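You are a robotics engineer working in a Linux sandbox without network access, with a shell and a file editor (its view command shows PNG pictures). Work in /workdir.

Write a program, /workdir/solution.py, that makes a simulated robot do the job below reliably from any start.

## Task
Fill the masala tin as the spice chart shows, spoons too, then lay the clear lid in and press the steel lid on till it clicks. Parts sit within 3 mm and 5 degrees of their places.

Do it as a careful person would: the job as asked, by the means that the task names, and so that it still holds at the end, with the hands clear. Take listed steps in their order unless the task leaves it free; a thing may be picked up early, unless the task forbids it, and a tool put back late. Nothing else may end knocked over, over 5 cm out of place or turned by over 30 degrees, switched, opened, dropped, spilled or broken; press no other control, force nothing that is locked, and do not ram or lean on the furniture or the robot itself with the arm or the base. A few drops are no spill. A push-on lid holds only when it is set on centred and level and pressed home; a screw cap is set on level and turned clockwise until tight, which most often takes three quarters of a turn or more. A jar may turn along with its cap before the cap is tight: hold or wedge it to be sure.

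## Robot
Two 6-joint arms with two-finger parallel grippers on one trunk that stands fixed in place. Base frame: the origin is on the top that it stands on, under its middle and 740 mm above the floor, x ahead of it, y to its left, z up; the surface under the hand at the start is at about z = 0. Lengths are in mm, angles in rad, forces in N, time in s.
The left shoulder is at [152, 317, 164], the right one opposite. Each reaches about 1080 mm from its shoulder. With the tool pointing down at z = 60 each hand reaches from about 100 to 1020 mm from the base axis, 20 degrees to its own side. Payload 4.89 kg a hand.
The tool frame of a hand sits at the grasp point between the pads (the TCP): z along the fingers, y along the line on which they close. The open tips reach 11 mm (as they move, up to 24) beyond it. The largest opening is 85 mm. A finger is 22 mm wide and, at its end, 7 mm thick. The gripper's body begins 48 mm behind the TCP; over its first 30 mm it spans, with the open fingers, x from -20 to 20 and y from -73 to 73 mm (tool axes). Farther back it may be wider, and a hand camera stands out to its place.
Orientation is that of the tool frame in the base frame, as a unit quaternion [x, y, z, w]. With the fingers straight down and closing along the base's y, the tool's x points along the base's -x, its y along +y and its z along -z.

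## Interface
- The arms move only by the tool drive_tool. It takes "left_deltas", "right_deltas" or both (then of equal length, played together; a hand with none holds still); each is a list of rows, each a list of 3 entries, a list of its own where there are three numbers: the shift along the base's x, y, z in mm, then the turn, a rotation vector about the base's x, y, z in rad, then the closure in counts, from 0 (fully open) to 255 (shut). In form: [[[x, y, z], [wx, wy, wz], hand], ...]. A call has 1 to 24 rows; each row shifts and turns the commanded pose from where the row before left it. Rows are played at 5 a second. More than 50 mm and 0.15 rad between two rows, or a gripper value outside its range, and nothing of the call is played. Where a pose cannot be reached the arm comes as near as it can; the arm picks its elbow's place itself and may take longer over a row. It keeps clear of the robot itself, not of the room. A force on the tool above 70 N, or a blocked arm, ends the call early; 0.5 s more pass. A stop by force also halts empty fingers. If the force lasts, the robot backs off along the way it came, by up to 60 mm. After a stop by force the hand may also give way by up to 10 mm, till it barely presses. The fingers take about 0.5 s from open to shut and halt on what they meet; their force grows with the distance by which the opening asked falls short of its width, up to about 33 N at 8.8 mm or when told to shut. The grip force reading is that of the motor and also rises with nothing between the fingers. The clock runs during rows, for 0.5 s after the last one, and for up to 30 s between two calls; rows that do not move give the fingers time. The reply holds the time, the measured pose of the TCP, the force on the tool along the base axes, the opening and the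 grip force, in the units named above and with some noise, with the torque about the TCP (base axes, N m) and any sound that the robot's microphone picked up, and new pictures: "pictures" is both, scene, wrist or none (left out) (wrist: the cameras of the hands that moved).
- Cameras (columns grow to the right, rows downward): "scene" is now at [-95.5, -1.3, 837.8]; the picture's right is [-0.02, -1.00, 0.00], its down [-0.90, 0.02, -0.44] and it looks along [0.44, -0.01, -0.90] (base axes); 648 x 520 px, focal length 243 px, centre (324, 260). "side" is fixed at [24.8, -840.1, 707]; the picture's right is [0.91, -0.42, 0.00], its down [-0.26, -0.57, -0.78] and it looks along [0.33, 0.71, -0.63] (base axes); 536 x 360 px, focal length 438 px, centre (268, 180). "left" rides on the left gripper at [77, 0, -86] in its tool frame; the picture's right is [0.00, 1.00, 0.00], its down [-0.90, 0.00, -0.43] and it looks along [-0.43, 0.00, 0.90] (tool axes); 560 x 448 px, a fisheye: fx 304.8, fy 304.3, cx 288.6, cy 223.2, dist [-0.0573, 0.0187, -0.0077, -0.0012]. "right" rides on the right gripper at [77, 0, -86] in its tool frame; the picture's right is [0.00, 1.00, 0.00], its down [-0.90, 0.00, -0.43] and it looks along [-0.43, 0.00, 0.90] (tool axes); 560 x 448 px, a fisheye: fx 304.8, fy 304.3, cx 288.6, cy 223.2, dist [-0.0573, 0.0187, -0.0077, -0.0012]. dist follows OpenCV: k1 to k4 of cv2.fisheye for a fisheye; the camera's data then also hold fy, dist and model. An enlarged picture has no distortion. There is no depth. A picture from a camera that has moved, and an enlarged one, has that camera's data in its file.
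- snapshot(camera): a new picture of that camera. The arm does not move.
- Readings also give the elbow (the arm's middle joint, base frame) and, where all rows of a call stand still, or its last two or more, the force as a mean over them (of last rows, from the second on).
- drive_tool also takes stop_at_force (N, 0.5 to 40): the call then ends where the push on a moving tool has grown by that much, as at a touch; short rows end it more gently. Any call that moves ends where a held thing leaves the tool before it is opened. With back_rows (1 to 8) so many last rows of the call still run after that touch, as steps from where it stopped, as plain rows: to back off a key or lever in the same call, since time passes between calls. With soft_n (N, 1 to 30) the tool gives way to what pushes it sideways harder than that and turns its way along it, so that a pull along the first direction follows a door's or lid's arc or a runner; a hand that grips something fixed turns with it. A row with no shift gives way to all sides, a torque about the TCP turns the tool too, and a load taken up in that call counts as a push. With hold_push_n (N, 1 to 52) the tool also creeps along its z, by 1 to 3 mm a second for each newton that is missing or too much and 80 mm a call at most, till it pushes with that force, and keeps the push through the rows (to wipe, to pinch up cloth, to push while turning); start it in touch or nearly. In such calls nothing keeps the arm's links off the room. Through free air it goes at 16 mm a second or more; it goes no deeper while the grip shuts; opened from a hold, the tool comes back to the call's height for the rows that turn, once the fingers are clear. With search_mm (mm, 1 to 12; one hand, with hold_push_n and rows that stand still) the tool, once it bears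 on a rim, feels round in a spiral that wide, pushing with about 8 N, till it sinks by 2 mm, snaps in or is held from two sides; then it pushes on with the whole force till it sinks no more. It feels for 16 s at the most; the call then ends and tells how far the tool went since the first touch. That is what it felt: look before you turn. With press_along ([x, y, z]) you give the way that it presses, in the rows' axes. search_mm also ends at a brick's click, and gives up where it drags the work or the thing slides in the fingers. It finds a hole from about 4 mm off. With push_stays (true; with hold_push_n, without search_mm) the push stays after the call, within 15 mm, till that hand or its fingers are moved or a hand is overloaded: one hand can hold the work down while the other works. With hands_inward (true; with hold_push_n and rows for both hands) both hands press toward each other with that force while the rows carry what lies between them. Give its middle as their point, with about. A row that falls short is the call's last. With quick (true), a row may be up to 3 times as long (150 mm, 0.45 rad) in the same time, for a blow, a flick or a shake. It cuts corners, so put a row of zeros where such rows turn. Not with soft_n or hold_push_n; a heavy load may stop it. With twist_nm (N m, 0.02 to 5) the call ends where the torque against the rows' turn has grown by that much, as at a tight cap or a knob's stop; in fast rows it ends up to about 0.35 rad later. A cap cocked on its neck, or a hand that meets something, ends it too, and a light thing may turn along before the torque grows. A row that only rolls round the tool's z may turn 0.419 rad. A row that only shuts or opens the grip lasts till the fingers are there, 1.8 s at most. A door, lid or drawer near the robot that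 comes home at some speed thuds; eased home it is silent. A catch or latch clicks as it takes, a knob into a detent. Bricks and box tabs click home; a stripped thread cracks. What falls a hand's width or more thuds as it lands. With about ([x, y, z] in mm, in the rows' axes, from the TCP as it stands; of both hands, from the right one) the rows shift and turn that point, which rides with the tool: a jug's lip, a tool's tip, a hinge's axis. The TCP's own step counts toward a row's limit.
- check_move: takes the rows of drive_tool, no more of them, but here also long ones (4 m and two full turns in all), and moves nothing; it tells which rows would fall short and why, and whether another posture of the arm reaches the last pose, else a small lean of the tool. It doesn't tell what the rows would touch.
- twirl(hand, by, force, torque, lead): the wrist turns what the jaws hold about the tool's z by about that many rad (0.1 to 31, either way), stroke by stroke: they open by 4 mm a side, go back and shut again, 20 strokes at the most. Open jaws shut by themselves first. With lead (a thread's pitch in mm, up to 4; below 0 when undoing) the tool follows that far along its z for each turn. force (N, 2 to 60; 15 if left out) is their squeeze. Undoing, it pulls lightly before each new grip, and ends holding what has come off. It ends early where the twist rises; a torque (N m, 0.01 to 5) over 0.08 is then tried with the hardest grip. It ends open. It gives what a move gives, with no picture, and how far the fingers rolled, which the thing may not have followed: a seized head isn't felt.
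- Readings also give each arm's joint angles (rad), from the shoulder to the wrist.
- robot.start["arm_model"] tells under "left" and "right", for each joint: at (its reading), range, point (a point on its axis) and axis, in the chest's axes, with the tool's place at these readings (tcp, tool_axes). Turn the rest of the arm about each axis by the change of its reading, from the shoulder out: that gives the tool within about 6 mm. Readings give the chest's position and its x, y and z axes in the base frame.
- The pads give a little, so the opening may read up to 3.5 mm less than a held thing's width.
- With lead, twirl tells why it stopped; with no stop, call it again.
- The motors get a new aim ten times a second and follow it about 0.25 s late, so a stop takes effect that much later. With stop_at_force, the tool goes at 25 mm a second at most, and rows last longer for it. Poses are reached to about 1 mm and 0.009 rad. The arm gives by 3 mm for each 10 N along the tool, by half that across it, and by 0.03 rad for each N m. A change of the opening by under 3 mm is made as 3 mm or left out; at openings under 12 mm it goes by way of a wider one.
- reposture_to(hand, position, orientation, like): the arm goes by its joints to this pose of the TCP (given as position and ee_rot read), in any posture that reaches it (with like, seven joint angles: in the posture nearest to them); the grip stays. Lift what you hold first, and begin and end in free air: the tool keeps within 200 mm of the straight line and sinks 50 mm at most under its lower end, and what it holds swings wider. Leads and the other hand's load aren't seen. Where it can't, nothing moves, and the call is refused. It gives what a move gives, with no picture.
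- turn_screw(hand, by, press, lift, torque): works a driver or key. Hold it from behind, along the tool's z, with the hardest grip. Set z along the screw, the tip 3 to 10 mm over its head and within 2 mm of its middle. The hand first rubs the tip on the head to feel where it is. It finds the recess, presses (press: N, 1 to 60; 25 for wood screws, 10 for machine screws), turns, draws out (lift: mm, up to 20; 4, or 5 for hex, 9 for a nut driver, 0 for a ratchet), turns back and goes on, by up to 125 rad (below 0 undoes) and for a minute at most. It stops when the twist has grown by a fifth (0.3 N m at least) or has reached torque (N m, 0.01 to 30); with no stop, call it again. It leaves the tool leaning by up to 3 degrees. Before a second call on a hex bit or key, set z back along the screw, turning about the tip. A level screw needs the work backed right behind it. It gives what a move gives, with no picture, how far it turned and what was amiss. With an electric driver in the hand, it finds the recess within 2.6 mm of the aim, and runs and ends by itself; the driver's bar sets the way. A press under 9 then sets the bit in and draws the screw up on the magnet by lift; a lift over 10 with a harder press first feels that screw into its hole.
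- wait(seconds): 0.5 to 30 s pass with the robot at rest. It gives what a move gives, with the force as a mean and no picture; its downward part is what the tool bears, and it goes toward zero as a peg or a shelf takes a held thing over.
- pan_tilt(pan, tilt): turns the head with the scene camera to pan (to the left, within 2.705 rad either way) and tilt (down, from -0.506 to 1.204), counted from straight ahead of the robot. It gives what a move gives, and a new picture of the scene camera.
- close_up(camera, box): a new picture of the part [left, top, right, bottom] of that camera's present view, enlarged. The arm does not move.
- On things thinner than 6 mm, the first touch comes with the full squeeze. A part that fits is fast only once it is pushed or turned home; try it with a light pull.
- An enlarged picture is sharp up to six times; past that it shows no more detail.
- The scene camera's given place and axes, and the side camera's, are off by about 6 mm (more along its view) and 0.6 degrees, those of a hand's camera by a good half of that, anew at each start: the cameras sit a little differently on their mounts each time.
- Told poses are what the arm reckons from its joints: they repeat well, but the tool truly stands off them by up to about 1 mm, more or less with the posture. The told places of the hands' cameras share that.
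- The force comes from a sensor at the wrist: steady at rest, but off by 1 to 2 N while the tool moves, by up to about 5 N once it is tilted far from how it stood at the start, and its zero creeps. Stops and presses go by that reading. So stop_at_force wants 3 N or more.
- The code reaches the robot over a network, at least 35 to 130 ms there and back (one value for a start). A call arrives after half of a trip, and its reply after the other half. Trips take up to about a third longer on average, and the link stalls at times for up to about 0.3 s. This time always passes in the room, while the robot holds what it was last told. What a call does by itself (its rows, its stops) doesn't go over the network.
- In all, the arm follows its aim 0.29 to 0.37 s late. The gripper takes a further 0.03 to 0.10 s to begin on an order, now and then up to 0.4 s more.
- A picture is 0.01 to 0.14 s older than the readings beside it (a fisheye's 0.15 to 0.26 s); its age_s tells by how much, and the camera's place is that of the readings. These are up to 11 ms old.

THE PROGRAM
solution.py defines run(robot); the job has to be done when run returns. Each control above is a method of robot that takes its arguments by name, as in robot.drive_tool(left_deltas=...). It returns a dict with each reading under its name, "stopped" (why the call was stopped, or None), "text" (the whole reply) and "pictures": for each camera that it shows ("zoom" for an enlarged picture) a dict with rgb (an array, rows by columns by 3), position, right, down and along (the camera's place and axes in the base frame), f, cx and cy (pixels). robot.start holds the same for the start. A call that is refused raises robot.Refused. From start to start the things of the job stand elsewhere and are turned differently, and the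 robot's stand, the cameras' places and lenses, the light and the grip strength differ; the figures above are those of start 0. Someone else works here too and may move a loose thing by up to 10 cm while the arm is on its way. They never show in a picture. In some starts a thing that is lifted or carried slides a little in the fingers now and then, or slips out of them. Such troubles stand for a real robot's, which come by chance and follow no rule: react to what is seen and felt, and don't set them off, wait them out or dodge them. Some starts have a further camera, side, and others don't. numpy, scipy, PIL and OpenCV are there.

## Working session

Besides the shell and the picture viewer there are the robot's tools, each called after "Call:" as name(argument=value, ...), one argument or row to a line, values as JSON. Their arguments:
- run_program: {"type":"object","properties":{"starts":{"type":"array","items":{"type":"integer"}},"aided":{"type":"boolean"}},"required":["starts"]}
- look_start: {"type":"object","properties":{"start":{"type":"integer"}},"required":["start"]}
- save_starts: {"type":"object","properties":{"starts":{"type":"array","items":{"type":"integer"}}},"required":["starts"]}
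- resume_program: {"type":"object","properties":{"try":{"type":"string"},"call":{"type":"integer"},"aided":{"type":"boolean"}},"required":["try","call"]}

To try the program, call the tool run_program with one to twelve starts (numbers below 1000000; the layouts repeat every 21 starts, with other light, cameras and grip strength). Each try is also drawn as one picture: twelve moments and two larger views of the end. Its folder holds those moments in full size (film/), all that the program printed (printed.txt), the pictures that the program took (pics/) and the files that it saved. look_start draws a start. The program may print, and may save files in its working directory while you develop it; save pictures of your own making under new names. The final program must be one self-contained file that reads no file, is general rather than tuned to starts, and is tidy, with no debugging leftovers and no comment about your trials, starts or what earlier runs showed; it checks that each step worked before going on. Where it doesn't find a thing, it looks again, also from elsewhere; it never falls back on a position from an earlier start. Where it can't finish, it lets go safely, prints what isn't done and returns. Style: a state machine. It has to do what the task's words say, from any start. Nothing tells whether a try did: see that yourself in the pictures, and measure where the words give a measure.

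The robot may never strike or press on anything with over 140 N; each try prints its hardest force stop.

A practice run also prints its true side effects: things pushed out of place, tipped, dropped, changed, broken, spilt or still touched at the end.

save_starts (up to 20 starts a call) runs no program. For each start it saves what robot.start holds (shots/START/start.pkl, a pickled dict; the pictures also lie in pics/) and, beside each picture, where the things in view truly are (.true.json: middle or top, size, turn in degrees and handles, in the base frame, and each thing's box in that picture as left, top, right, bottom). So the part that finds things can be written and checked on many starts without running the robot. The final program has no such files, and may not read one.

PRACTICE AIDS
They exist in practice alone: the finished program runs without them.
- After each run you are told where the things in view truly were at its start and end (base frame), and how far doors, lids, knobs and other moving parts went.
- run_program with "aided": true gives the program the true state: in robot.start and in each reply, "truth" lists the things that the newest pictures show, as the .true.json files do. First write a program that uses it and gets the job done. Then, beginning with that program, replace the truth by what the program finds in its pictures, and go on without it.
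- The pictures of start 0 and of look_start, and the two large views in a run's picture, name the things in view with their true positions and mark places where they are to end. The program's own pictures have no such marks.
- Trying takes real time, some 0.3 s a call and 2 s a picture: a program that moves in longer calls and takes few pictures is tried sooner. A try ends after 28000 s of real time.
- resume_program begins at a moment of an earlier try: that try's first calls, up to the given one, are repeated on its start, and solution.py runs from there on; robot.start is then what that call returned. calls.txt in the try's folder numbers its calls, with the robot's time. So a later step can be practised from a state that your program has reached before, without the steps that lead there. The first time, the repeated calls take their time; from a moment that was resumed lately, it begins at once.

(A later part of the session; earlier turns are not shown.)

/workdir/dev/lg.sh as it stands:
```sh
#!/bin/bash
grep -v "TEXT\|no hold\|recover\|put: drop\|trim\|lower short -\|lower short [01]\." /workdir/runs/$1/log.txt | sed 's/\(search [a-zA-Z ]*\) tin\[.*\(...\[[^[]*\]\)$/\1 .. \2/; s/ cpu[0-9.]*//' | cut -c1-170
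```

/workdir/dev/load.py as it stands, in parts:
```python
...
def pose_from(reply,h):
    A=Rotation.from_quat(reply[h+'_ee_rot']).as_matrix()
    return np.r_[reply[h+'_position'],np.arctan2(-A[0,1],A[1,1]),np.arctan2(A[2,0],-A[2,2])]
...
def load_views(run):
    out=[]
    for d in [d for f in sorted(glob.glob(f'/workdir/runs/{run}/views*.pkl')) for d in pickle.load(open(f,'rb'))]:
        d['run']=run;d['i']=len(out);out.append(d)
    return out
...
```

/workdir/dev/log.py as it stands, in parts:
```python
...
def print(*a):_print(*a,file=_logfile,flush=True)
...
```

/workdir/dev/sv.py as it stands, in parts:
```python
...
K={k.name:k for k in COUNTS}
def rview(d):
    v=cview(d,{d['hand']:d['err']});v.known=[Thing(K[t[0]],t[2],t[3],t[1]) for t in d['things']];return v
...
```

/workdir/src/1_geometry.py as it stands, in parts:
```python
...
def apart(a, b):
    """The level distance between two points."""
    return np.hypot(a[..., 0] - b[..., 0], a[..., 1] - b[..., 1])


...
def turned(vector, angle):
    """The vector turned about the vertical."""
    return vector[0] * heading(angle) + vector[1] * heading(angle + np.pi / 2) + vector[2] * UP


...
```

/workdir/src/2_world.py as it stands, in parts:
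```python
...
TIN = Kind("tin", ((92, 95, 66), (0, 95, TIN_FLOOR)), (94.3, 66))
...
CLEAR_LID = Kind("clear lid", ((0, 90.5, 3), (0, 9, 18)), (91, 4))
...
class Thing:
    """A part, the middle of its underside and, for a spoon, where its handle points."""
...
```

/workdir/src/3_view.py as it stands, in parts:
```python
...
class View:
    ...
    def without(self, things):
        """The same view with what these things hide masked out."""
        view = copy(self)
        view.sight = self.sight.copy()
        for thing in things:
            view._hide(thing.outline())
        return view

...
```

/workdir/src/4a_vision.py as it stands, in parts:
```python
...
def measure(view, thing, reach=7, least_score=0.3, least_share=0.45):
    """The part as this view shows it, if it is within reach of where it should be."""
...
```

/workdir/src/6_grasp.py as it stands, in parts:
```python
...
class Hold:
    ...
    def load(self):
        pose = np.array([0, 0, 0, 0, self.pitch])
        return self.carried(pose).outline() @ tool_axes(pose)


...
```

```bash
cd /workdir && for s in 22 28 30; do echo == $s; dev/lg.sh 040_start$s | sed -n '/approach clear lid/,$p' | head -50; done; cat src/5_arm.py
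```

```text
== 22
[303] t448 approach clear lid left [246.4 592.7  31.   75.   15. ] w19 a0.0 o54 direct False s24
[308] t454 grasp clear lid w 18.8 dF [-0.2 -0.3 -1.9]
[313] t459 set_aside clear lid 
[318] t462 approach clear lid left [260.2 590.2  30.   72.    0. ] w19 a0.0 o54 direct True s44
[322] t467 grasp clear lid w 18.8 dF [-0.1  0.2 -1.3]
[326] t467 put clear lid 
[327] t502 set_aside clear lid 
[332] t505 approach clear lid left [259.9 589.4  30.   72.    0. ] w19 a0.0 o54 direct True s44
[336] t510 grasp clear lid w 18.8 dF [ 0.2  0.3 -2.4]
[340] t510 put clear lid 
[341] t545 set_aside clear lid 
[346] t548 approach clear lid left [259.9 590.4  30.   72.    0. ] w19 a0.0 o54 direct True s44
[350] t553 grasp clear lid w 18.8 dF [ 0.1 -0.4 -1.6]
[354] t553 put clear lid 
[355] t588 set_aside clear lid 
[360] t590 approach clear lid left [259.9 590.4  30.   72.    0. ] w19 a0.0 o54 direct True s44
[364] t597 grasp clear lid w 18.8 dF [ 0.  -0.1 -1.2]
[370] t597 put clear lid 
[371] t632 set_aside clear lid 
[376] t635 approach clear lid left [260.3 590.3  30.   72.    0. ] w19 a0.0 o54 direct True s44
[380] t640 grasp clear lid w 18.8 dF [-0.2  0.  -1.8]
[384] t682 put clear lid 
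[392] t686 inspect clear lid saltcu:0.5 mustcu:0.5 turmcu:0.5 coricu:0.2 chilcu:0.5 cumicu:1.0 cardcu:0.5 chilsp:1.0/-0.3deg turmsp:1.0/-0.0deg cl:0.2 TRUE salt 0.0 ring 
[397] t696 approach steel lid right [  92.  -205.9   43.4   84.    15. ] w29 a0.0 o64 direct False s24
[403] t703 grasp steel lid w 29.5 dF [-0.5 -0.4 -2.7]
[408] t709 set_aside steel lid 
[413] t709 approach steel lid right [ 200.2 -170.    42.3   33.     0. ] w29 a0.0 o64 direct True s49
[414] t715 inspect steel lid saltcu:0.5 mustcu:0.5 turmcu:0.5 coricu:0.2 chilcu:0.5 cumicu:1.0 cardcu:0.5 chilsp:1.0/-0.3deg turmsp:1.0/-0.0deg cl:0.2
[419] t720 approach steel lid right [ 200.  -169.9   42.3   33.     0. ] w29 a0.0 o64 direct True s49
[423] t725 grasp steel lid w 30.0 dF [ 0.2  0.1 -2.5]
[427] t738 put steel lid 
[438] t741 inspect steel lid saltcu:0.5 mustcu:0.5 turmcu:0.5 coricu:0.2 chilcu:0.5 cumicu:1.0 cardcu:0.5 chilsp:1.0/-0.3deg turmsp:1.0/-0.0deg cl:0.2 st:0.0
[442] t752 press steel lid 
The tin is filled and closed.
[448] t757 finish steel lid 
== 28
[313] t451 approach clear lid left [264.3 479.7  31.   12.   15. ] w19 a0.0 o54 direct False s23
[319] t456 grasp clear lid w 18.9 dF [-0.4  0.5 -1.5]
[323] t462 set_aside clear lid 
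[328] t466 approach clear lid left [320.2 449.1  30.   36.    0. ] w19 a0.0 o54 direct True s44
[332] t471 grasp clear lid w 18.9 dF [ 0.3  0.2 -1.5]
   lower short 11.9 above [-0.4 -0. ] xy err [-0.2  0.1] F [0.  1.3 0.7]
   hold True [ 4.2 -1.7  0. ] w 18.9
   lower short 19.3 above [-0.   0.3] xy err [ 1.  -0.3] F [ 0.2  0.1 -0.8]
   hold True [-4.   5.6  0. ] w 18.9
   lower short 26.7 above [-0.2  0.5] xy err [-0.7  0.1] F [ 0.   0.3 -1.3]
[336] t491 put clear lid 
[356] t502 set_aside clear lid 
[362] t502 approach clear lid left [320.5 449.7  30.   36.    0. ] w19 a0.0 o54 direct True s44
[363] t508 inspect clear lid saltcu:1.1 mustcu:0.9 turmcu:0.3 coricu:0.5 chilcu:0.7 cumicu:0.4 cardcu:1.1 chilsp:0.2/-1.2deg turmsp:0.9/-0.2deg TRUE salt 1.0 ring [1.3 0.
   locate clear lid [320.5 449.7   0. ] -> [318.7 445.7   0. ] view 85
[368] t514 approach clear lid left [318.1 445.4  30.   36.    0. ] w19 a0.0 o54 direct True s44
[374] t519 grasp clear lid w 18.9 dF [ 0.  -0.8 -2.2]
   lower short 12.4 above [ 0.9 -0. ] xy err [-0.2  0.5] F [ 0.1 -0.3  1. ]
   hold False [4.6 1.3 0. ] w 18.9
[378] t531 put clear lid 
[389] t542 set_aside clear lid 
   locate clear lid [320.2 450.7   0. ] -> [316.6 451.7   0. ] view 92
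[395] t548 approach clear lid left [316.3 451.6  30.   36.    0. ] w19 a0.0 o54 direct True s44
[401] t554 grasp clear lid w 18.9 dF [ 0.5  0.3 -1.2]
[406] t568 put clear lid 
[418] t572 inspect clear lid saltcu:1.1 mustcu:0.9 turmcu:0.3 coricu:0.5 chilcu:0.7 cumicu:0.4 cardcu:1.1 chilsp:0.2/-1.2deg turmsp:0.9/-0.2deg cl:0.1 TRUE salt 1.0 ring 
[423] t583 approach steel lid right [ 196.  -236.7   43.4   33.    15. ] w29 a0.0 o64 direct False s24
[429] t589 grasp steel lid w 29.6 dF [ 0.6 -0.4 -1.7]
[434] t595 set_aside steel lid 
[439] t595 approach steel lid right [ 199.9 -189.8   42.3   30.     0. ] w29 a0.0 o64 direct True s47
[440] t600 inspect steel lid saltcu:1.1 mustcu:0.9 turmcu:0.3 coricu:0.5 chilcu:0.7 cumicu:0.4 cardcu:1.1 chilsp:0.2/-1.2deg turmsp:0.9/-0.2deg cl:0.3
[445] t605 approach steel lid right [ 199.9 -190.1   42.3   30.     0. ] w29 a0.0 o64 direct True s47
[449] t611 grasp steel lid w 29.6 dF [-0.4  0.1 -1.7]
   lower short 3.8 above [ 0.7 -0.3] xy err [-0.2 -0.5] F [ 0.6 -1.5 -1.7]
[454] t624 put steel lid 
[465] t626 inspect steel lid saltcu:1.1 mustcu:0.9 turmcu:0.3 coricu:0.5 chilcu:0.7 cumicu:0.4 cardcu:1.1 chilsp:0.2/-1.2deg turmsp:0.9/-0.2deg cl:0.3 st:0.0
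[469] t637 press steel lid 
The tin is filled and closed.
[475] t641 finish steel lid 
== 30
[384] t564 approach clear lid right [258.4 419.5  31.  171.  -15. ] w19 a0.0 o54 direct False s23
[391] t570 grasp clear lid w 18.9 dF [ 0.   0.3 -1.8]
[395] t576 set_aside clear lid 
[400] t586 approach clear lid left [319.8 390.6  30.   24.    0. ] w19 a0.0 o54 direct True s44
[407] t591 grasp clear lid w 18.9 dF [-0.1  0.  -1.6]
   lower short 11.5 above [-0.6  0.1] xy err [-0.4  0.1] F [-0.4  1.   0.3]
   hold True [ 4.7 -1.3  0. ] w 18.9
   hold True [-2.  -1.2  0. ] w 18.9
   lower short 17.9 above [ 0.3 -0.5] xy err [-0.4 -0.4] F [ 0.   0.5 -2. ]
   hold False [3.  4.7 0. ] w 18.9
[411] t608 put clear lid 
[428] t616 set_aside clear lid 
   locate clear lid [321.1 390.6   0. ] -> [315.7 390.4   0. ] view 95
[433] t622 approach clear lid left [315.5 390.4  30.   24.    0. ] w19 a0.0 o54 direct True s44
[439] t626 grasp clear lid w 18.9 dF [ 0.2  0.7 -1.5]
   lower short 11.1 above [-0.2  0.1] xy err [-0.3  0.7] F [ 0.6  0.1 -0.5]
   hold True [ 3.6 -1.6  0. ] w 18.9
   lower short 2.5 above [ 1.1 -0.6] xy err [ 0.7 -0.9] F [-0.4  0.  -2.5]
   hold True [-2.9  0.5  0. ] w 18.9
   lower short 11.5 above [-0.3  0.1] xy err [-0.3  0.3] F [-0.4  0.3  0.4]
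   hold False [ 4.2 -0.2  0. ] w 18.9
[443] t647 put clear lid 
[462] t656 set_aside clear lid 
   locate clear lid [320.7 390.4   0. ] -> [317.5 393.7   0. ] view 104
[467] t661 approach clear lid left [317.3 393.4  30.   24.    0. ] w19 a0.0 o54 direct True s44
[473] t666 grasp clear lid w 18.9 dF [ 0.7  0.6 -1.7]
   lower short 16.5 above [0.  0.6] xy err [-0.1  1. ] F [ 0.8  1.2 -2.1]
   hold True [ 4.4 -2.   0. ] w 18.9
   held unseen, view 111
   hold False [0. 0. 0.] w 18.9
[477] t678 put clear lid 
[490] t687 set_aside clear lid 
   locate clear lid [320.3 390.8   0. ] -> [317.8 394.2   0. ] view 112
[495] t692 approach clear lid left [318.  394.3  30.   24.    0. ] w19 a0.0 o54 direct True s44
[501] t697 grasp clear lid w 18.9 dF [ 0.1 -0.6 -1.6]
[505] t699 put clear lid 
put: stopped in row 6 (left hand): the held thing left the tool; the commanded pose is now the measured one
   forget clear lid [315.9 330.7  82.5]
[508] t705 inspect clear lid saltcu:0.7 mustcu:1.0 turmcu:0.7 coricu:0.9 chilcu:2.0 cumicu:0.5 cardcu:1.6 chilsp:0.4/-0.6deg turmsp:0.5/-0.5deg TRUE salt 1.4 ring [1.5 0.
[516] t708 search clear lid .. cle[316. 356.]
[519] t720 nudge_cup chilli cup 
[527] t724 inspect chilli cup saltcu:1.2 mustcu:0.5 turmcu:0.7 coricu:0.2 chilcu:0.6 cumicu:0.7 cardcu:1.0 chilsp:1.4/0.7deg turmsp:0.4/0.0deg
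[532] t730 approach clear lid left [315.7 355.8  30.   18.    0. ] w19 a0.0 o54 direct True s44
[536] t736 grasp clear lid w 18.9 dF [ 0.2  0.  -1. ]
[541] t749 put clear lid 
[552] t752 inspect clear lid saltcu:1.2 mustcu:0.5 turmcu:0.7 coricu:0.2 chilcu:0.6 cumicu:0.7 cardcu:1.0 chilsp:1.4/0.7deg turmsp:0.4/0.0deg cl:1.2 TRUE salt 1.4 ring [0
[557] t763 approach steel lid right [ 155.4 -237.    43.4   75.    15. ] w29 a0.0 o64 direct False s24
[563] t769 grasp steel lid w 30.0 dF [-0.6 -0.1 -2.7]
[567] t774 set_aside steel lid 
[572] t774 approach steel lid right [ 199.8 -190.2   42.3   30.     0. ] w29 a0.0 o64 direct True s47


# ---------------------------------------------------------------------------------- moving

POSE_WEIGHTS = np.array([1, 1, 1, 90, 200])  # mm that a rad of yaw or of pitch counts for


def effort(a, b):
    return length((a - b) * POSE_WEIGHTS)


def plan_path(free, start, goal, low, high, random):
    """A chain of poses from start to goal that passes free(): straight, over the top, or by two growing trees."""

    def clear_part(*path):
        poses = steps_along(path, 10, 0.07)
        blocked = np.flatnonzero(~free(poses))
        return poses[:blocked[0]] if len(blocked) else poses, not len(blocked)

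    def shortened(path):
        path = [path[0], *steps_along(path, 60, 0.5)]
        kept = [0]
        while kept[-1] < len(path) - 1:
            ahead = range(len(path) - 1, kept[-1] + 1, -1)
            kept.append(next((i for i in ahead if clear_part(path[kept[-1]], path[i])[1]), kept[-1] + 1))
        return [path[i] for i in kept]

    if clear_part(start, goal)[1]:
        return [start, goal]
    for height in np.linspace(min(start[2], goal[2]), high[2], 6)[1:]:
        path = [start, *(shifted(end, max(0, height - end[2]) * UP) for end in (start, goal)), goal]
        if clear_part(*path)[1]:
            return shortened(path)
    trees = [[[start]], [[goal]]]
    for attempt in range(500):
        aim, branches = random.uniform(low, high), {}
        for side in (attempt % 2, 1 - attempt % 2):
            branch = min(trees[side], key=lambda branch: effort(branch[-1], aim))
            poses, arrived = clear_part(branch[-1], aim)
            if not arrived and len(poses) < 4:
                break
            aim = aim if arrived else poses[len(poses) * 2 // 3]
            branches[side] = branch + [aim]
            trees[side].append(branches[side])
            if arrived and len(branches) == 2:
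                return shortened(branches[0] + branches[1][-2::-1])
    return None


class Rig:
    """The link to the robot, with its latest readings."""

    def __init__(self, robot):
        self.robot, self.readings = robot, dict(robot.start)
        self.world = World()
        self.world.arms = [Arm(self, hand) for hand in SIDES]
        self.random = np.random.default_rng(0)
        self.heard_click = False

    def call(self, control, **arguments):
        try:
            reply = getattr(self.robot, control)(**arguments)
        except self.robot.Refused as refusal:
            raise Trouble(f"{control} was refused: {refusal}") from refusal
        if isinstance(reply, dict):
            self.readings.update(reply)
            self.heard_click |= bool(re.search(r"heard:.*(click|snap)", reply["text"]))
        return reply

    def view(self, picture, arm=None):
        """A View of a picture taken just now; arm is the one that the camera rides on."""
        capsules = MAST + [capsule for each in self.world.arms for capsule in each.capsules()]
        view = View(picture, capsules, slack=12 if arm else 0)
        return view if arm is None or arm.camera_error is None else view.corrected(arm.axes, arm.camera_error)


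class Arm:
    """One arm with its gripper and camera."""

    def __init__(self, rig, hand):
        self.rig, self.hand = rig, hand
        self.closure = 0
        self.camera_error = None
        self.rest, self.at_rest = self.pose, self.capsules()
        self.take_aim(self.pose)

    def reading(self, name):
        return np.array(self.rig.readings[f"{self.hand}_{name}"], float)

    @property
    def position(self):
        return self.reading("position")

    @property
    def axes(self):
        return Rotation.from_quat(self.reading("ee_rot")).as_matrix()

    @property
    def opening(self):
        return float(self.reading("grip_width"))

    @property
    def pose(self):
        axes = self.axes
        angles = np.arctan2(-axes[0, 1], axes[1, 1]), np.arctan2(axes[2, 0], -axes[2, 2])
        return self.unwound(np.r_[self.position, angles][None])[0]

    def unwound(self, poses):
        """The same poses with their yaw on the turn that the wrist has to take."""
        poses, pan = poses.copy(), Skeleton(self.hand, poses).pan
        poses[:, 3] = pan + wrap(poses[:, 3] - pan)
        return poses

    def capsules(self):
        return Skeleton(self.hand, self.pose).capsules(self.opening)

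    def look(self):
        return self.rig.view(self.rig.call("snapshot", camera=self.hand)["pictures"][self.hand], self)

    def rows(self, poses):
        shifts = np.diff(np.vstack([self.aim, poses[:, :3]]), axis=0)
        turns = Rotation.from_matrix(np.concatenate([self.aim_axes[None], tool_axes(poses)]))
        turns = (turns[1:] * turns[:-1].inv()).as_rotvec()
        return [[shift.tolist(), turn.tolist(), self.closure] for shift, turn in zip(shifts, turns)]

    def still(self, count):
        return [[[0, 0, 0], [0, 0, 0], self.closure]] * count

    def drive(self, rows, **options):
        return self.rig.call("drive_tool", **{f"{self.hand}_deltas": rows}, **options)

    def take_aim(self, pose):
        """Notes the pose that the arm is told to hold, which the next rows start from.

        The arm stands up to half of its finest step off that pose; what is beyond that is drift.
        """
        miss, slip = self.position - pose[:3], Rotation.from_matrix(self.axes @ tool_axes(pose).T).as_rotvec()
        self.aim = self.position - 0.75 * np.clip(miss, -0.55, 0.55)
        self.aim_axes = Rotation.from_rotvec(-0.75 * np.clip(slip, -0.005, 0.005)).as_matrix() @ self.axes

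    def play(self, rows, **options):
        """Plays rows and comes to rest; tells whether a touch ended them."""
        rows = rows + self.still(1)
        for first in range(0, len(rows), 24):
            stop = self.drive(rows[first:first + 24], **options)["stopped"]
            if stop:
                self.take_aim(self.pose)
                if "as much as was asked" in stop:
                    return True
                raise Trouble(stop)
        return False

    def move(self, *poses, step=40, **options):
        """Goes straight from pose to pose; tells whether a touch ended the move."""
        touched = self.play(self.rows(steps_along([self.pose, *poses], step, 0.125)), **options)
        self.take_aim(self.pose if touched else poses[-1])
        return touched

    def trim(self, pose):
        """Comes as near to a pose, on the level, as the arm's finest step allows."""
        for _ in range(2):
            miss = pose[:2] - self.position[:2]
            if np.abs(miss).max() > 0.65:
                self.play([[[*miss, 0], [0, 0, 0], self.closure]])
                self.take_aim(self.pose)

    def lift(self, height, step, **options):
        """Goes straight up, or down, and leaves the rest of the pose just as it is; tells of a touch."""
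        count = int(abs(height) / step) + 1
        touched = self.play([[[0, 0, height / count], [0, 0, 0], self.closure]] * count, **options)
        self.take_aim(self.pose)
        return touched

    def glide(self, stroke):
        """Shifts and turns slowly on the level, and keeps whatever pressure it has."""
        count = int(effort(stroke, 0) / 4) + 1
        self.play([[[*stroke[:2] / count, 0], [0, 0, stroke[3] / count], self.closure]] * count)
        self.take_aim(self.pose)

    def set_opening(self, opening):
        self.closure = int(np.clip(round(255 * (1 - opening / WIDE_OPEN)), 0, 255))
        self.drive(self.still(1))

    def allows(self, path):
        """Whether the robot itself finds a chain of poses in reach."""
        step = max(25, sum(effort(a, b) for a, b in zip(path, path[1:])) / max(1, 23 - len(path)))
        rows = self.rows(steps_along(path, step, step / POSE_WEIGHTS[3]))
        return "every row is in reach" in self.rig.call("check_move", **{f"{self.hand}_deltas": rows[:24]})["text"]

    def route(self, goal, load=None, skip=(), then=(), also=None, opening=None):
        """A path to the goal that keeps clear of everything, from whose end the poses in then can be reached.

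        also may give a further margin that the poses have to keep.
        """
        ends, carrying = np.array([self.pose, goal]), load is not None

        def margins(poses):
            room, own = self.rig.world.margins(self, poses, opening or self.opening, load, skip)
            return np.column_stack([room, own, also(poses) if also else np.zeros(len(poses))])

        at_ends = margins(ends) - 1.5
        low = np.r_[ends[:, :2].min(0) - 220, ends[:, 2].min(), ends[:, 3].min() - 1, ends[:, 4].min()]
        ceiling = max(*ends[:, 2], TIN.height + 16 + load[:, 2].max()) if carrying else ends[:, 2].max() + 220
        high = np.r_[ends[:, :2].max(0) + 220, ceiling, ends[:, 3].max() + 1, ends[:, 4].max()]
        for wanted_own in (0, 12, 25):
            def free(poses):
                """The margins may start out as small as they are at the ends, but have to grow."""
                away = effort(poses[:, None], ends)[..., None]
                least = np.minimum((at_ends + away * [0.15, 0.05, 0.5]).min(1), [14 if carrying else 25, wanted_own, 0])
                return (margins(poses) >= least).all(1)

            path = plan_path(free, *ends, low, high, self.rig.random)
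            if path is None:
                break
            if self.allows([*path, *then]):
                return path
        return None

    def follow(self, path, step=40):
        self.move(*path[1:], step=step)
        if effort(self.pose, path[-1]) > 12:
            raise Trouble(f"the {self.hand} arm fell short of its aim")

    def travel(self, goal, **options):
        path = self.route(goal, **options)
        if path is None:
            raise Trouble(f"the {self.hand} arm has no clear way")
        self.follow(path)

    def choose_rest(self):
        """Moves high up and off to its own side, where it waits while the other arm works."""
        angles = SIDES[self.hand] * np.arange(-0.5, 1.0, 0.1)
        places = SHOULDERS[self.hand] + 320 * heading(angles) + 240 * UP
        poses = np.column_stack([places, angles, np.zeros_like(angles)])
        room, own = self.rig.world.margins(self, poses, WIDE_OPEN)
        self.rest = poses[np.argmax(np.minimum(room, 50) + np.minimum(own, 10) - 40 * np.abs(angles - angles[6]))]
        self.move(shifted(self.pose, (self.rest[2] - self.pose[2]) * UP))
        self.park()
        self.at_rest = self.capsules()

    def park(self):
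        if effort(self.pose, self.rest) > 15:
            self.travel(self.rest)
```

```bash
cd /workdir/dev && cat > t_rel.py <<'E'
from sv import *
np.set_printoptions(suppress=True,precision=1,linewidth=200)
A=[];B=[];C=[]
for r in sorted(glob.glob('/workdir/runs/040_*')+glob.glob('/workdir/runs/03[3-4]_*')):
  r=os.path.basename(r);V=load_views(r)
  for i,d in enumerate(V[:-1]):
    if d['step']==sys.argv[1] and d['state']=='put' and d['held'] and V[i+1]['state']=='put' and d['truth']:
      kind=K[sys.argv[1]]
      tin=[Thing(TIN,t[2]) for t in d['things'] if t[0]=='tin'][0]
      if abs(apart(d['held'][1],tin.place)-60)>5:continue
      v=rview(d);lid=Thing(kind,d['held'][1]);ft=measure(v.without([lid]),tin);fl=measure(v,lid,13)
      e=V[i+1];w=rview(e);fl2=measure(w,Thing(kind,e['held'][1]),13);ft2=measure(w,tin)
      g=lambda d,n:np.array([t['centre'] for t in d['truth'] if t['name']==n][0])
      n={'clear lid':'clear inner lid','steel lid':'masala tin lid'}[kind.name]
      if not(ft and fl and fl2):print(r,i,'fail',bool(ft),bool(fl),bool(fl2));continue
      T=g(d,'masala tin');L=g(d,n);L2=g(e,n)
      a=(fl2.place-tin.place-(L2-T))[:2];b=(fl2.place-ft.place-(L2-T))[:2];c=(fl.place-ft.place-(L-T))[:2]
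      A.append(a);B.append(b);C.append(c)
      print(r,i,'now',a,'side tin',b,'both side',c,'z',L2[2],'through',ft2 and (fl2.place-ft2.place-(L2-T))[:2],'share %.2f'%ft.share)
for X in (A,B,C):print(np.sqrt((np.array(X)**2).mean(0)).round(2).tolist(),np.mean(X,0).round(2).tolist())
E
python3 t_rel.py "clear lid"; python3 sv.py 040_start29:85 86 87
```

```text
033_start10 85 now [0.4 0.2] side tin [ 0.5 -1. ] both side [-0.2 -0.8] z 88.0 through [ 0.5 -0.6] share 0.72
033_start12 90 now [-1.1  1.2] side tin [-1.5 -1.7] both side [-1.1 -1.4] z 87.0 through [-0.6  0.9] share 0.72
033_start13 81 now [-0.8  1.1] side tin [-1.  -0.4] both side [-0.3 -1.5] z 87.0 through [-0.7  0.5] share 0.84
033_start13 88 now [-0.4  0.6] side tin [-0.8 -1.1] both side [-0.6 -1.6] z 87.0 through [0.  0.4] share 0.82
033_start15 86 now [-1.5  0.9] side tin [-1.6 -1.5] both side [-1.  -1.7] z 87.0 through [-1.3 -0.5] share 0.81
033_start15 94 now [-0.3  0.8] side tin [-0.6 -1.2] both side [-0.6 -2.2] z 87.0 through [-0.2 -0. ] share 0.75
033_start16 88 fail True False True
033_start16 94 now [-1.5 -0. ] side tin [-1.3  0.4] both side [-1.2 -0.3] z 87.0 through [-1.1 -0.4] share 0.88
033_start19 81 now [-0.8  1. ] side tin [-1.  -0.4] both side [-0.5 -0.7] z 87.0 through [-1.1  0.1] share 0.82
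040_start23 97 now [-0.   1.3] side tin [-0.2 -0.8] both side [-0.5 -1.2] z 84.0 through [-0.7 -0.2] share 0.74
040_start23 106 now [ 0.4 -0.4] side tin [-0.6 -1.4] both side [-0.8 -1.7] z 87.0 through [-0.2 -0.6] share 0.74
040_start24 85 now [-1.5  0.4] side tin [-1.8 -2.3] both side [-0.5 -2.5] z 87.0 through [-1.3 -1.4] share 0.69
040_start24 92 now [-1.5 -0.1] side tin [-1.8 -2.7] both side [-0.7 -2.8] z 87.0 through [-1.5 -1.9] share 0.75
040_start25 78 now [-1.4  0.3] side tin [-2.1 -1.7] both side [-1.6 -2.1] z 87.0 through [-1.9 -0.6] share 0.77
040_start26 84 now [0.6 0.2] side tin [-0.1  1.4] both side [-0.2  0.8] z 87.0 through [0.4 1.3] share 0.91
040_start27 85 now [-0.4  0.1] side tin [-0.   0.2] both side [-0.2 -0.3] z 87.0 through [-0.4  0. ] share 0.87
040_start28 79 now [-1.5  1.2] side tin [-2.4 -1.1] both side [-1.7 -2. ] z 86.0 through [-1.5  0.1] share 0.80
040_start28 89 now [-1.1  0.8] side tin [-1.6 -1. ] both side [-0.3 -2.4] z 86.0 through [-1.1  0.5] share 0.82
040_start28 96 now [-0.4  0.3] side tin [-1.3 -1.7] both side [-0.8 -2. ] z 87.0 through [-0.9 -0.3] share 0.81
040_start29 79 now [-4.5  0.2] side tin [-4.7 -1.6] both side [-3.9 -2.8] z 82.0 through [-4.2 -1.2] share 0.81
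040_start29 85 now [-0.1  1.9] side tin [-0.3  0. ] both side [-0.8 -1. ] z 88.0 through [-0.5  0.2] share 0.82
040_start29 94 now [-1.   2.7] side tin [ 0.2 -0.4] both side [-1.2 -1.3] z 87.0 through [0.7 0.4] share 0.83
040_start29 101 now [-1.5  2.1] side tin [-0.2 -0.7] both side [ 0.1 -0.1] z 87.0 through [-0.1 -0.4] share 0.81
040_start29 108 now [-2.2  2.4] side tin [-0.9 -0.2] both side [-0.3 -0.2] z 87.0 through [-0.8 -0.2] share 0.84
040_start29 115 now [-1.6  2. ] side tin [-0.6  0.1] both side [-0.7 -0.4] z 87.0 through [-0.7  0.3] share 0.81
040_start29 122 now [-2.   1.9] side tin [-1.2  0.2] both side [-0.6 -0.2] z 87.0 through [-1.   0.2] share 0.83
040_start29 129 now [-2.2  1.3] side tin [-1.5 -0.6] both side [-1.2 -0.5] z 86.0 through [-1.3 -0.3] share 0.85
040_start30 90 now [-1.4  2. ] side tin [-0.3  1.1] both side [ 0.1 -0.1] z 87.0 through [-0.7  0.8] share 0.83
040_start30 99 now [-1.3  2.3] side tin [-0.9  0.7] both side [-0.4 -0. ] z 87.0 through [-1.   0.4] share 0.88
040_start30 108 now [-2.1  2.5] side tin [-0.6  0.2] both side [-0.4 -0.5] z 87.0 through [-0.8 -0.3] share 0.86
040_start30 124 now [-0.9  0.3] side tin [-0.5 -0.8] both side [-0.3 -0.8] z 87.0 through [-0.5 -1.1] share 0.85
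040_start31 112 now [-0.2  0.3] side tin [-0.4  0.6] both side [-0.   1.2] z 87.0 through [-0.2 -0.6] share 0.74
040_start32 100 now [-0.9  0.5] side tin [-1.1  0.3] both side [-0.9  0.5] z 87.0 through [-1.  -0.5] share 0.76
040_start33 75 now [-0.9  0.6] side tin [-0.3 -0.4] both side [ 0. -1.] z 87.0 through [-0.9 -0. ] share 0.81
[1.43, 1.31] [-1.07, 0.99]
[1.36, 1.12] [-0.99, -0.59]
[1.01, 1.43] [-0.71, -1.02]
```

View /workdir/v/show.png

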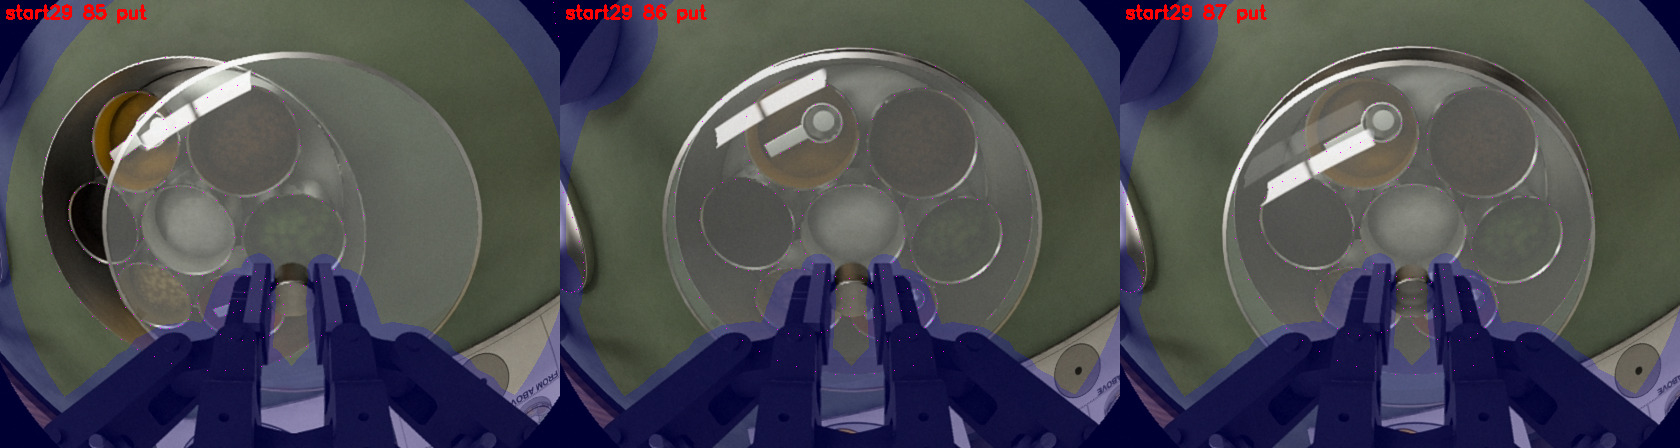

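```bash
cd /workdir/dev && cat > t_bias.py <<'E'
from sv import *
np.set_printoptions(suppress=True,precision=2,linewidth=200)
from collections import defaultdict
S=[]
for r in sorted(glob.glob('/workdir/runs/040_*')+glob.glob('/workdir/runs/03[3-4]_*')):
  r=os.path.basename(r);V=load_views(r);n=Counter()
  for i,d in enumerate(V):
    if not d['truth'] or not d['hand'] or d['err'] is None:continue
    tin=[t[2] for t in d['things'] if t[0]=='tin']
    if not tin:continue
    k=None
    if d['state']=='inspect' and 'lid' not in d['step']:k='inspect'
    if d['step']=='clear lid' and d['state']=='grasp':k='grasp'
    if d['step']=='clear lid' and d['state']=='put' and d['held']:
        a=apart(d['held'][1],tin[0]);k='above' if a<8 else 'side' if a<70 else 'lifted'
        if [t['tilt'] for t in d['truth'] if t['name']=='clear inner lid'][0]>0:k=None
    if k and n[k,d['hand']]<4:n[k,d['hand']]+=1;d['k']=k;S.append(d)
pickle.dump(S,open('bias.pkl','wb'));print(len(S))
E
python3 t_bias.py; cat > t_bias2.py <<'E'
from sv import *
np.set_printoptions(suppress=True,precision=2,linewidth=200)
from collections import defaultdict
R=defaultdict(list)
for d in pickle.load(open('bias.pkl','rb')):
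    v=rview(d);p=pose_from(d['readings'],d['hand']);g=lambda n:np.array([t['centre'] for t in d['truth'] if t['name']==n][0])
    k=d['k'];T=g('masala tin')*[1,1,0]
    if k in('inspect','side','above'):
        f=measure(v,Thing(TIN,T))
        if f:R['tin',k].append((d['run'],turned(f.place-T,-p[3])[:2]))
    if k!='inspect':
        L=g('clear inner lid');z=d['held'][1][2] if d['held'] else 0
        if abs(L[2]-9-z)>1.5:continue
        L[2]=z;f=measure(v,Thing(CLEAR_LID,L))
        if f:
            R['lid',k].append((d['run'],turned(f.place-L,-p[3])[:2]))
            if k!='grasp':R['lid-tcp',k].append((d['run'],turned(f.place-p[:3],-p[3])[:2]));R['true-tcp',k].append((d['run'],turned(L-p[:3],-p[3])[:2]))
for k in sorted(R):
    X=np.array([x for _,x in R[k]]);print(k,len(X),X.mean(0),X.std(0))
E
python3 t_bias2.py
```

```text
271
('lid', 'above') 27 [-0.7  0.1] [0.6  0.83]
('lid', 'grasp') 43 [-0.15  0.03] [0.56 0.55]
('lid', 'lifted') 34 [-0.22  0.11] [0.69 0.62]
('lid', 'side') 28 [-0.2  0. ] [0.53 0.77]
('lid-tcp', 'above') 27 [-0.56  0.11] [0.51 0.44]
('lid-tcp', 'lifted') 34 [-0.05  0.07] [0.39 0.21]
('lid-tcp', 'side') 28 [-0.09 -0.06] [0.37 0.41]
('tin', 'above') 28 [-0.28  0.73] [0.5  0.88]
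('tin', 'inspect') 138 [ 0.01 -0.14] [0.59 0.52]
('tin', 'side') 28 [-0.07  0.25] [0.69 0.82]
('true-tcp', 'above') 27 [0.14 0.01] [0.66 0.66]
('true-tcp', 'lifted') 34 [ 0.17 -0.04] [0.6  0.53]
('true-tcp', 'side') 28 [ 0.11 -0.07] [0.63 0.6 ]
```

```bash
cd /workdir && cat src/1_geometry.py dev/resume.py dev/ed.py dev/xd.sh; ls dev
```

```text
"""Fills a masala tin as its spice chart shows, lays the clear lid in and presses the steel lid on.

Lengths are in mm, angles in rad. A pose is [x, y, z, yaw, pitch]: the fingers always close along a
level line, and with pitch 0 they point straight down.
"""
import re
from collections import Counter
from contextlib import contextmanager
from copy import copy
from dataclasses import dataclass, field, replace
from enum import Enum, auto
from functools import cached_property, partial
from itertools import product

import cv2
import numpy as np
from scipy import ndimage
from scipy.optimize import least_squares, linear_sum_assignment
from scipy.signal import fftconvolve
from scipy.spatial.transform import Rotation


class Trouble(Exception):
    """A step did not work."""


# ---------------------------------------------------------------------------------- geometry

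UP = np.array([0.0, 0.0, 1.0])


def heading(angle):
    """The level unit vector at this angle from the base's x."""
    return np.stack([np.cos(angle), np.sin(angle), np.zeros_like(angle)], -1)


def bearing(vector):
    return np.arctan2(vector[..., 1], vector[..., 0])


def wrap(angle):
    return (angle + np.pi) % (2 * np.pi) - np.pi


def around(count):
    return np.arange(count) * 2 * np.pi / count


def length(vector):
    return np.sqrt(np.einsum("...i,...i", vector, vector))


def apart(a, b):
    """The level distance between two points."""
    return np.hypot(a[..., 0] - b[..., 0], a[..., 1] - b[..., 1])


def to_segment(points, start, end):
    along = end - start
    share = np.clip(((points - start) * along).sum(-1) / (along * along).sum(-1), 0, 1)
    return length(points - start - share[..., None] * along)


def turned(vector, angle):
    """The vector turned about the vertical."""
    return vector[0] * heading(angle) + vector[1] * heading(angle + np.pi / 2) + vector[2] * UP


def tool_axes(poses):
    """The tool's x, y and z as the columns of a matrix."""
    ahead, pitch = heading(poses[..., 3]), poses[..., 4, None]
    x = np.sin(pitch) * UP - np.cos(pitch) * ahead
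    z = -np.cos(pitch) * UP - np.sin(pitch) * ahead
    return np.stack([x, np.cross(z, x), z], -1)


def shifted(poses, shift):
    moved = np.array(poses, float)
    moved[..., :3] += shift
    return moved


def backed_off(poses, distance):
    return shifted(poses, -np.asarray(distance)[..., None] * tool_axes(poses)[..., 2])


def steps_along(path, step, turn):
    """Poses along a chain of poses, without its first, at most a step and a turn apart."""
    poses = []
    for a, b in zip(path, path[1:]):
        count = int(max(length(b[:3] - a[:3]) / step, length(b[3:] - a[3:]) / turn)) + 1
        poses.append(np.linspace(a, b, count + 1)[1:])
    return np.concatenate(poses)


# ---------------------------------------------------------------------------------- the robot's body

SIDES = {"left": 1, "right": -1}
SHOULDERS = {hand: np.array([60.0, 420 * side, 164]) for hand, side in SIDES.items()}
WIDE_OPEN = 85.0
FINGER_HALF_WIDTH = 11.0
FINGER_OUTLINE = (  # height over the tip, distance from the pad's face, half width
    [(height, out, FINGER_HALF_WIDTH) for height in (0, 12, 24, 37) for out in (0, 7)]
    + [(height, 13.4, 7) for height in (7, 17, 28, 39)] + [(44, 22, 12), (51, 32, 14)])
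UPPER_ARM, FOREARM, WRIST_OFFSET, WRIST_LINK, WRIST_TO_TCP = 425, 392, 134, 100, 242
MAST = [(np.array(a, float), np.array(b, float), radius) for a, b, radius in (
    ([-10, 0, 0], [-165, 0, 620], 32), ([0, 0, -20], [0, 0, 15], 60), ([-100, 0, 95], [55, 0, 95], 22))]


def from_feet(points):
    """The level distance to the feet of the mast and of the arms."""
    return np.min([apart(points, UP) - 55] + [apart(points, shoulder) - 70 for shoulder in SHOULDERS.values()], 0)


def tip_reach(opening):
    """How far the fingertips stand beyond the TCP."""
    return np.interp(opening, [0, 20, 40, 58, 70, WIDE_OPEN], [24, 24, 22.5, 19.4, 16.2, 11])


def finger_points(opening):
    """Points on the fingers' surfaces, in the tool frame."""
    return np.array([[x * half_width, side * (opening / 2 + out), tip_reach(opening) - height]
                     for x, side, (height, out, half_width) in product((-1, 0, 1), (-1, 1), FINGER_OUTLINE)])


def hand_spheres(opening):
    """Spheres round the gripper's links, body and camera: rows of centre (tool frame) and radius."""
    links = [[0, side * y, z, 18] for side in (-1, 1) for y, z in (
        (19 + opening / 2, -38), (35 + 0.3 * opening, -55), (50 + opening / 10, -75))]
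    return np.array(links + [[0, 0, -z, 40] for z in (88, 112, 136, 160)] + [[72, 0, -95, 26]], float)


def sight_line(distance):
    """Points from a hand's camera most of the way to a point so far beyond the TCP, in the tool frame."""
    return np.linspace([77, 0, -60], [0, 0, distance], 12)[:-3]


class Skeleton:
    """One arm's links for a batch of poses, with the elbow up."""

    def __init__(self, hand, poses):
        poses = np.atleast_2d(poses)
        self.tcp, self.axes = poses[:, :3], tool_axes(poses)
        side, pointing = SIDES[hand], self.axes[..., 2]
        shoulder = np.tile(SHOULDERS[hand], (len(poses), 1))
        wrist = self.tcp - WRIST_TO_TCP * pointing
        radius, towards = apart(wrist, shoulder), bearing(wrist - shoulder)
        self.pan = towards + side * np.arcsin(np.minimum(1, WRIST_OFFSET / radius))
        ahead, leftward = heading(self.pan), heading(self.pan + np.pi / 2)
        offset = -side * leftward
        link = np.cross(pointing, leftward)
        link /= length(link)[:, None]
        bend = wrist - WRIST_LINK * link
        out, rise = ((bend - shoulder) * ahead).sum(1), bend[:, 2] - shoulder[:, 2]
        span = np.hypot(out, rise)
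        cosine = (UPPER_ARM ** 2 + span ** 2 - FOREARM ** 2) / (2 * UPPER_ARM * span)
        lift = (np.arctan2(rise, out) + np.arccos(np.clip(cosine, -1, 1)))[:, None]
        elbow = shoulder + UPPER_ARM * (np.cos(lift) * ahead + np.sin(lift) * UP)
        spare_turn = np.pi - np.abs(self.pan - poses[:, 3])
        self.in_reach = ((radius > WRIST_OFFSET + 30) & (span < UPPER_ARM + FOREARM - 25)
                         & (np.abs(towards) < 2.4) & (spare_turn * np.cos(poses[:, 4]) > 0.15))
        self.links = {
            "base": (shoulder - 200 * UP, shoulder + 20 * UP, 65),
            "housing": (shoulder + 38 * offset, shoulder + 158 * offset, 62),
            "upper arm": (shoulder + 138 * offset, elbow + 138 * offset, 58),
            "elbow": (elbow + 158 * offset, elbow, 62),
            "forearm": (elbow, bend - 127 * offset, 48),
            "wrist 1": (bend - 147 * offset, bend - 7 * offset, 42),
            "wrist 2": (bend - 15 * link, bend + 110 * link, 42),
            "wrist 3": (wrist - 20 * pointing, wrist + 70 * pointing, 42)}

    def from_tool(self, points):
        return self.tcp[:, None] + points @ self.axes.transpose(0, 2, 1)

    def spheres(self, *names):
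        """Centres and radii of spheres strung along these links."""
        centres = [np.linspace(*self.links[name][:2], 5, axis=1) for name in names]
        return np.concatenate(centres, 1), np.repeat([self.links[name][2] for name in names], 5)

    def capsules(self, opening):
        """The whole arm at its first pose, as rows of start, end and radius."""
        y, tip = opening / 2 + 4, tip_reach(opening) - 3
        parts = [([0, 0, -88], [0, 0, -170], 42), ([30, 0, -110], [72, 0, -95], 26)]
        for side in (-1, 1):
            parts += [([x, side * y, tip], [x, side * y, tip - 34], 5) for x in (-7.5, 0, 7.5)]
            parts += [([0, side * (y + 6), tip - 9], [0, side * (y + 7), -30], 10),
                      ([0, side * (y + 14), -38], [0, side * 50, -80], 22),
                      ([0, side * (y + 6), -40], [0, 0, -75], 22)]
        hand = [(*self.from_tool(np.array([a, b], float))[0], radius) for a, b, radius in parts]
        return [(a[0], b[0], radius) for a, b, radius in self.links.values()] + hand


def twist(hand, poses):
    """How far the wrist is turned from the middle of its range."""
    return Skeleton(hand, poses).pan - poses[..., 3]
"""resume.py RUN [CALL]: lists the resumable moments, or appends that moment's state to solution.py"""
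import pickle,sys
D=pickle.load(open(f'/workdir/runs/{sys.argv[1]}/dumps.pkl','rb'))
if len(sys.argv)<3:print([(pickle.loads(d)['call'],pickle.loads(d)['step']) for d in D])
else:open('/workdir/solution.py','a').write('\nRESUME=%r\n'%[d for d in D if pickle.loads(d)['call']==int(sys.argv[2])][-1])
def sub(f,a,b):
    f='/workdir/'+f;s=open(f).read();assert s.count(a)==1,(f,a[:60],s.count(a));open(f,'w').write(s.replace(a,b))
def between(f,a,b,new):
    f='/workdir/'+f;s=open(f).read();assert s.count(a)==1,(f,a,s.count(a));i=s.index(a);k=s.index(b,i+len(a)) if b else len(s);open(f,'w').write(s[:i]+new+s[k:])
G,W,V,S,A,P,J='src/1_geometry.py','src/2_world.py','src/3_view.py','src/4a_vision.py','src/5_arm.py','src/6_grasp.py','src/7_job.py'
C='src/4b_chart.py'
#!/bin/bash
# xd.sh KINDS COUNT SAME [RUN CALL]
cd /workdir/dev; sed "s/KINDS/$1/;s/COUNT)/$2)/;s/SAME/$3/" x_drop.py > /tmp/x.py; ./build.sh log /tmp/x.py; [ -n "$4" ] && python3 resume.py $4 $5
aid.py
bad.pkl
base.py
bias.pkl
build.sh
cal.pkl
calib.py
ed.py
fitself.py
kin0.py
lay.py
lg.sh
load.py
log.py
mont.py
patch.py
resume.py
room.py
showv.py
sv.py
t1.py
t_R.py
t_bias.py
t_bias2.py
t_boards.py
t_col.py
t_cups.py
t_est.py
t_est2.py
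t_kind.py
t_kind2.py
t_measure.py
t_plan.py
t_prof.py
t_rel.py
t_scene.py
t_spoon.py
t_spoon2.py
t_stock.py
t_table.py
t_tin.py
things.py
tile.py
trace.py
truthy.py
why.py
x.py
x_drag.py
x_drop.py
x_env.py
xd.sh
```

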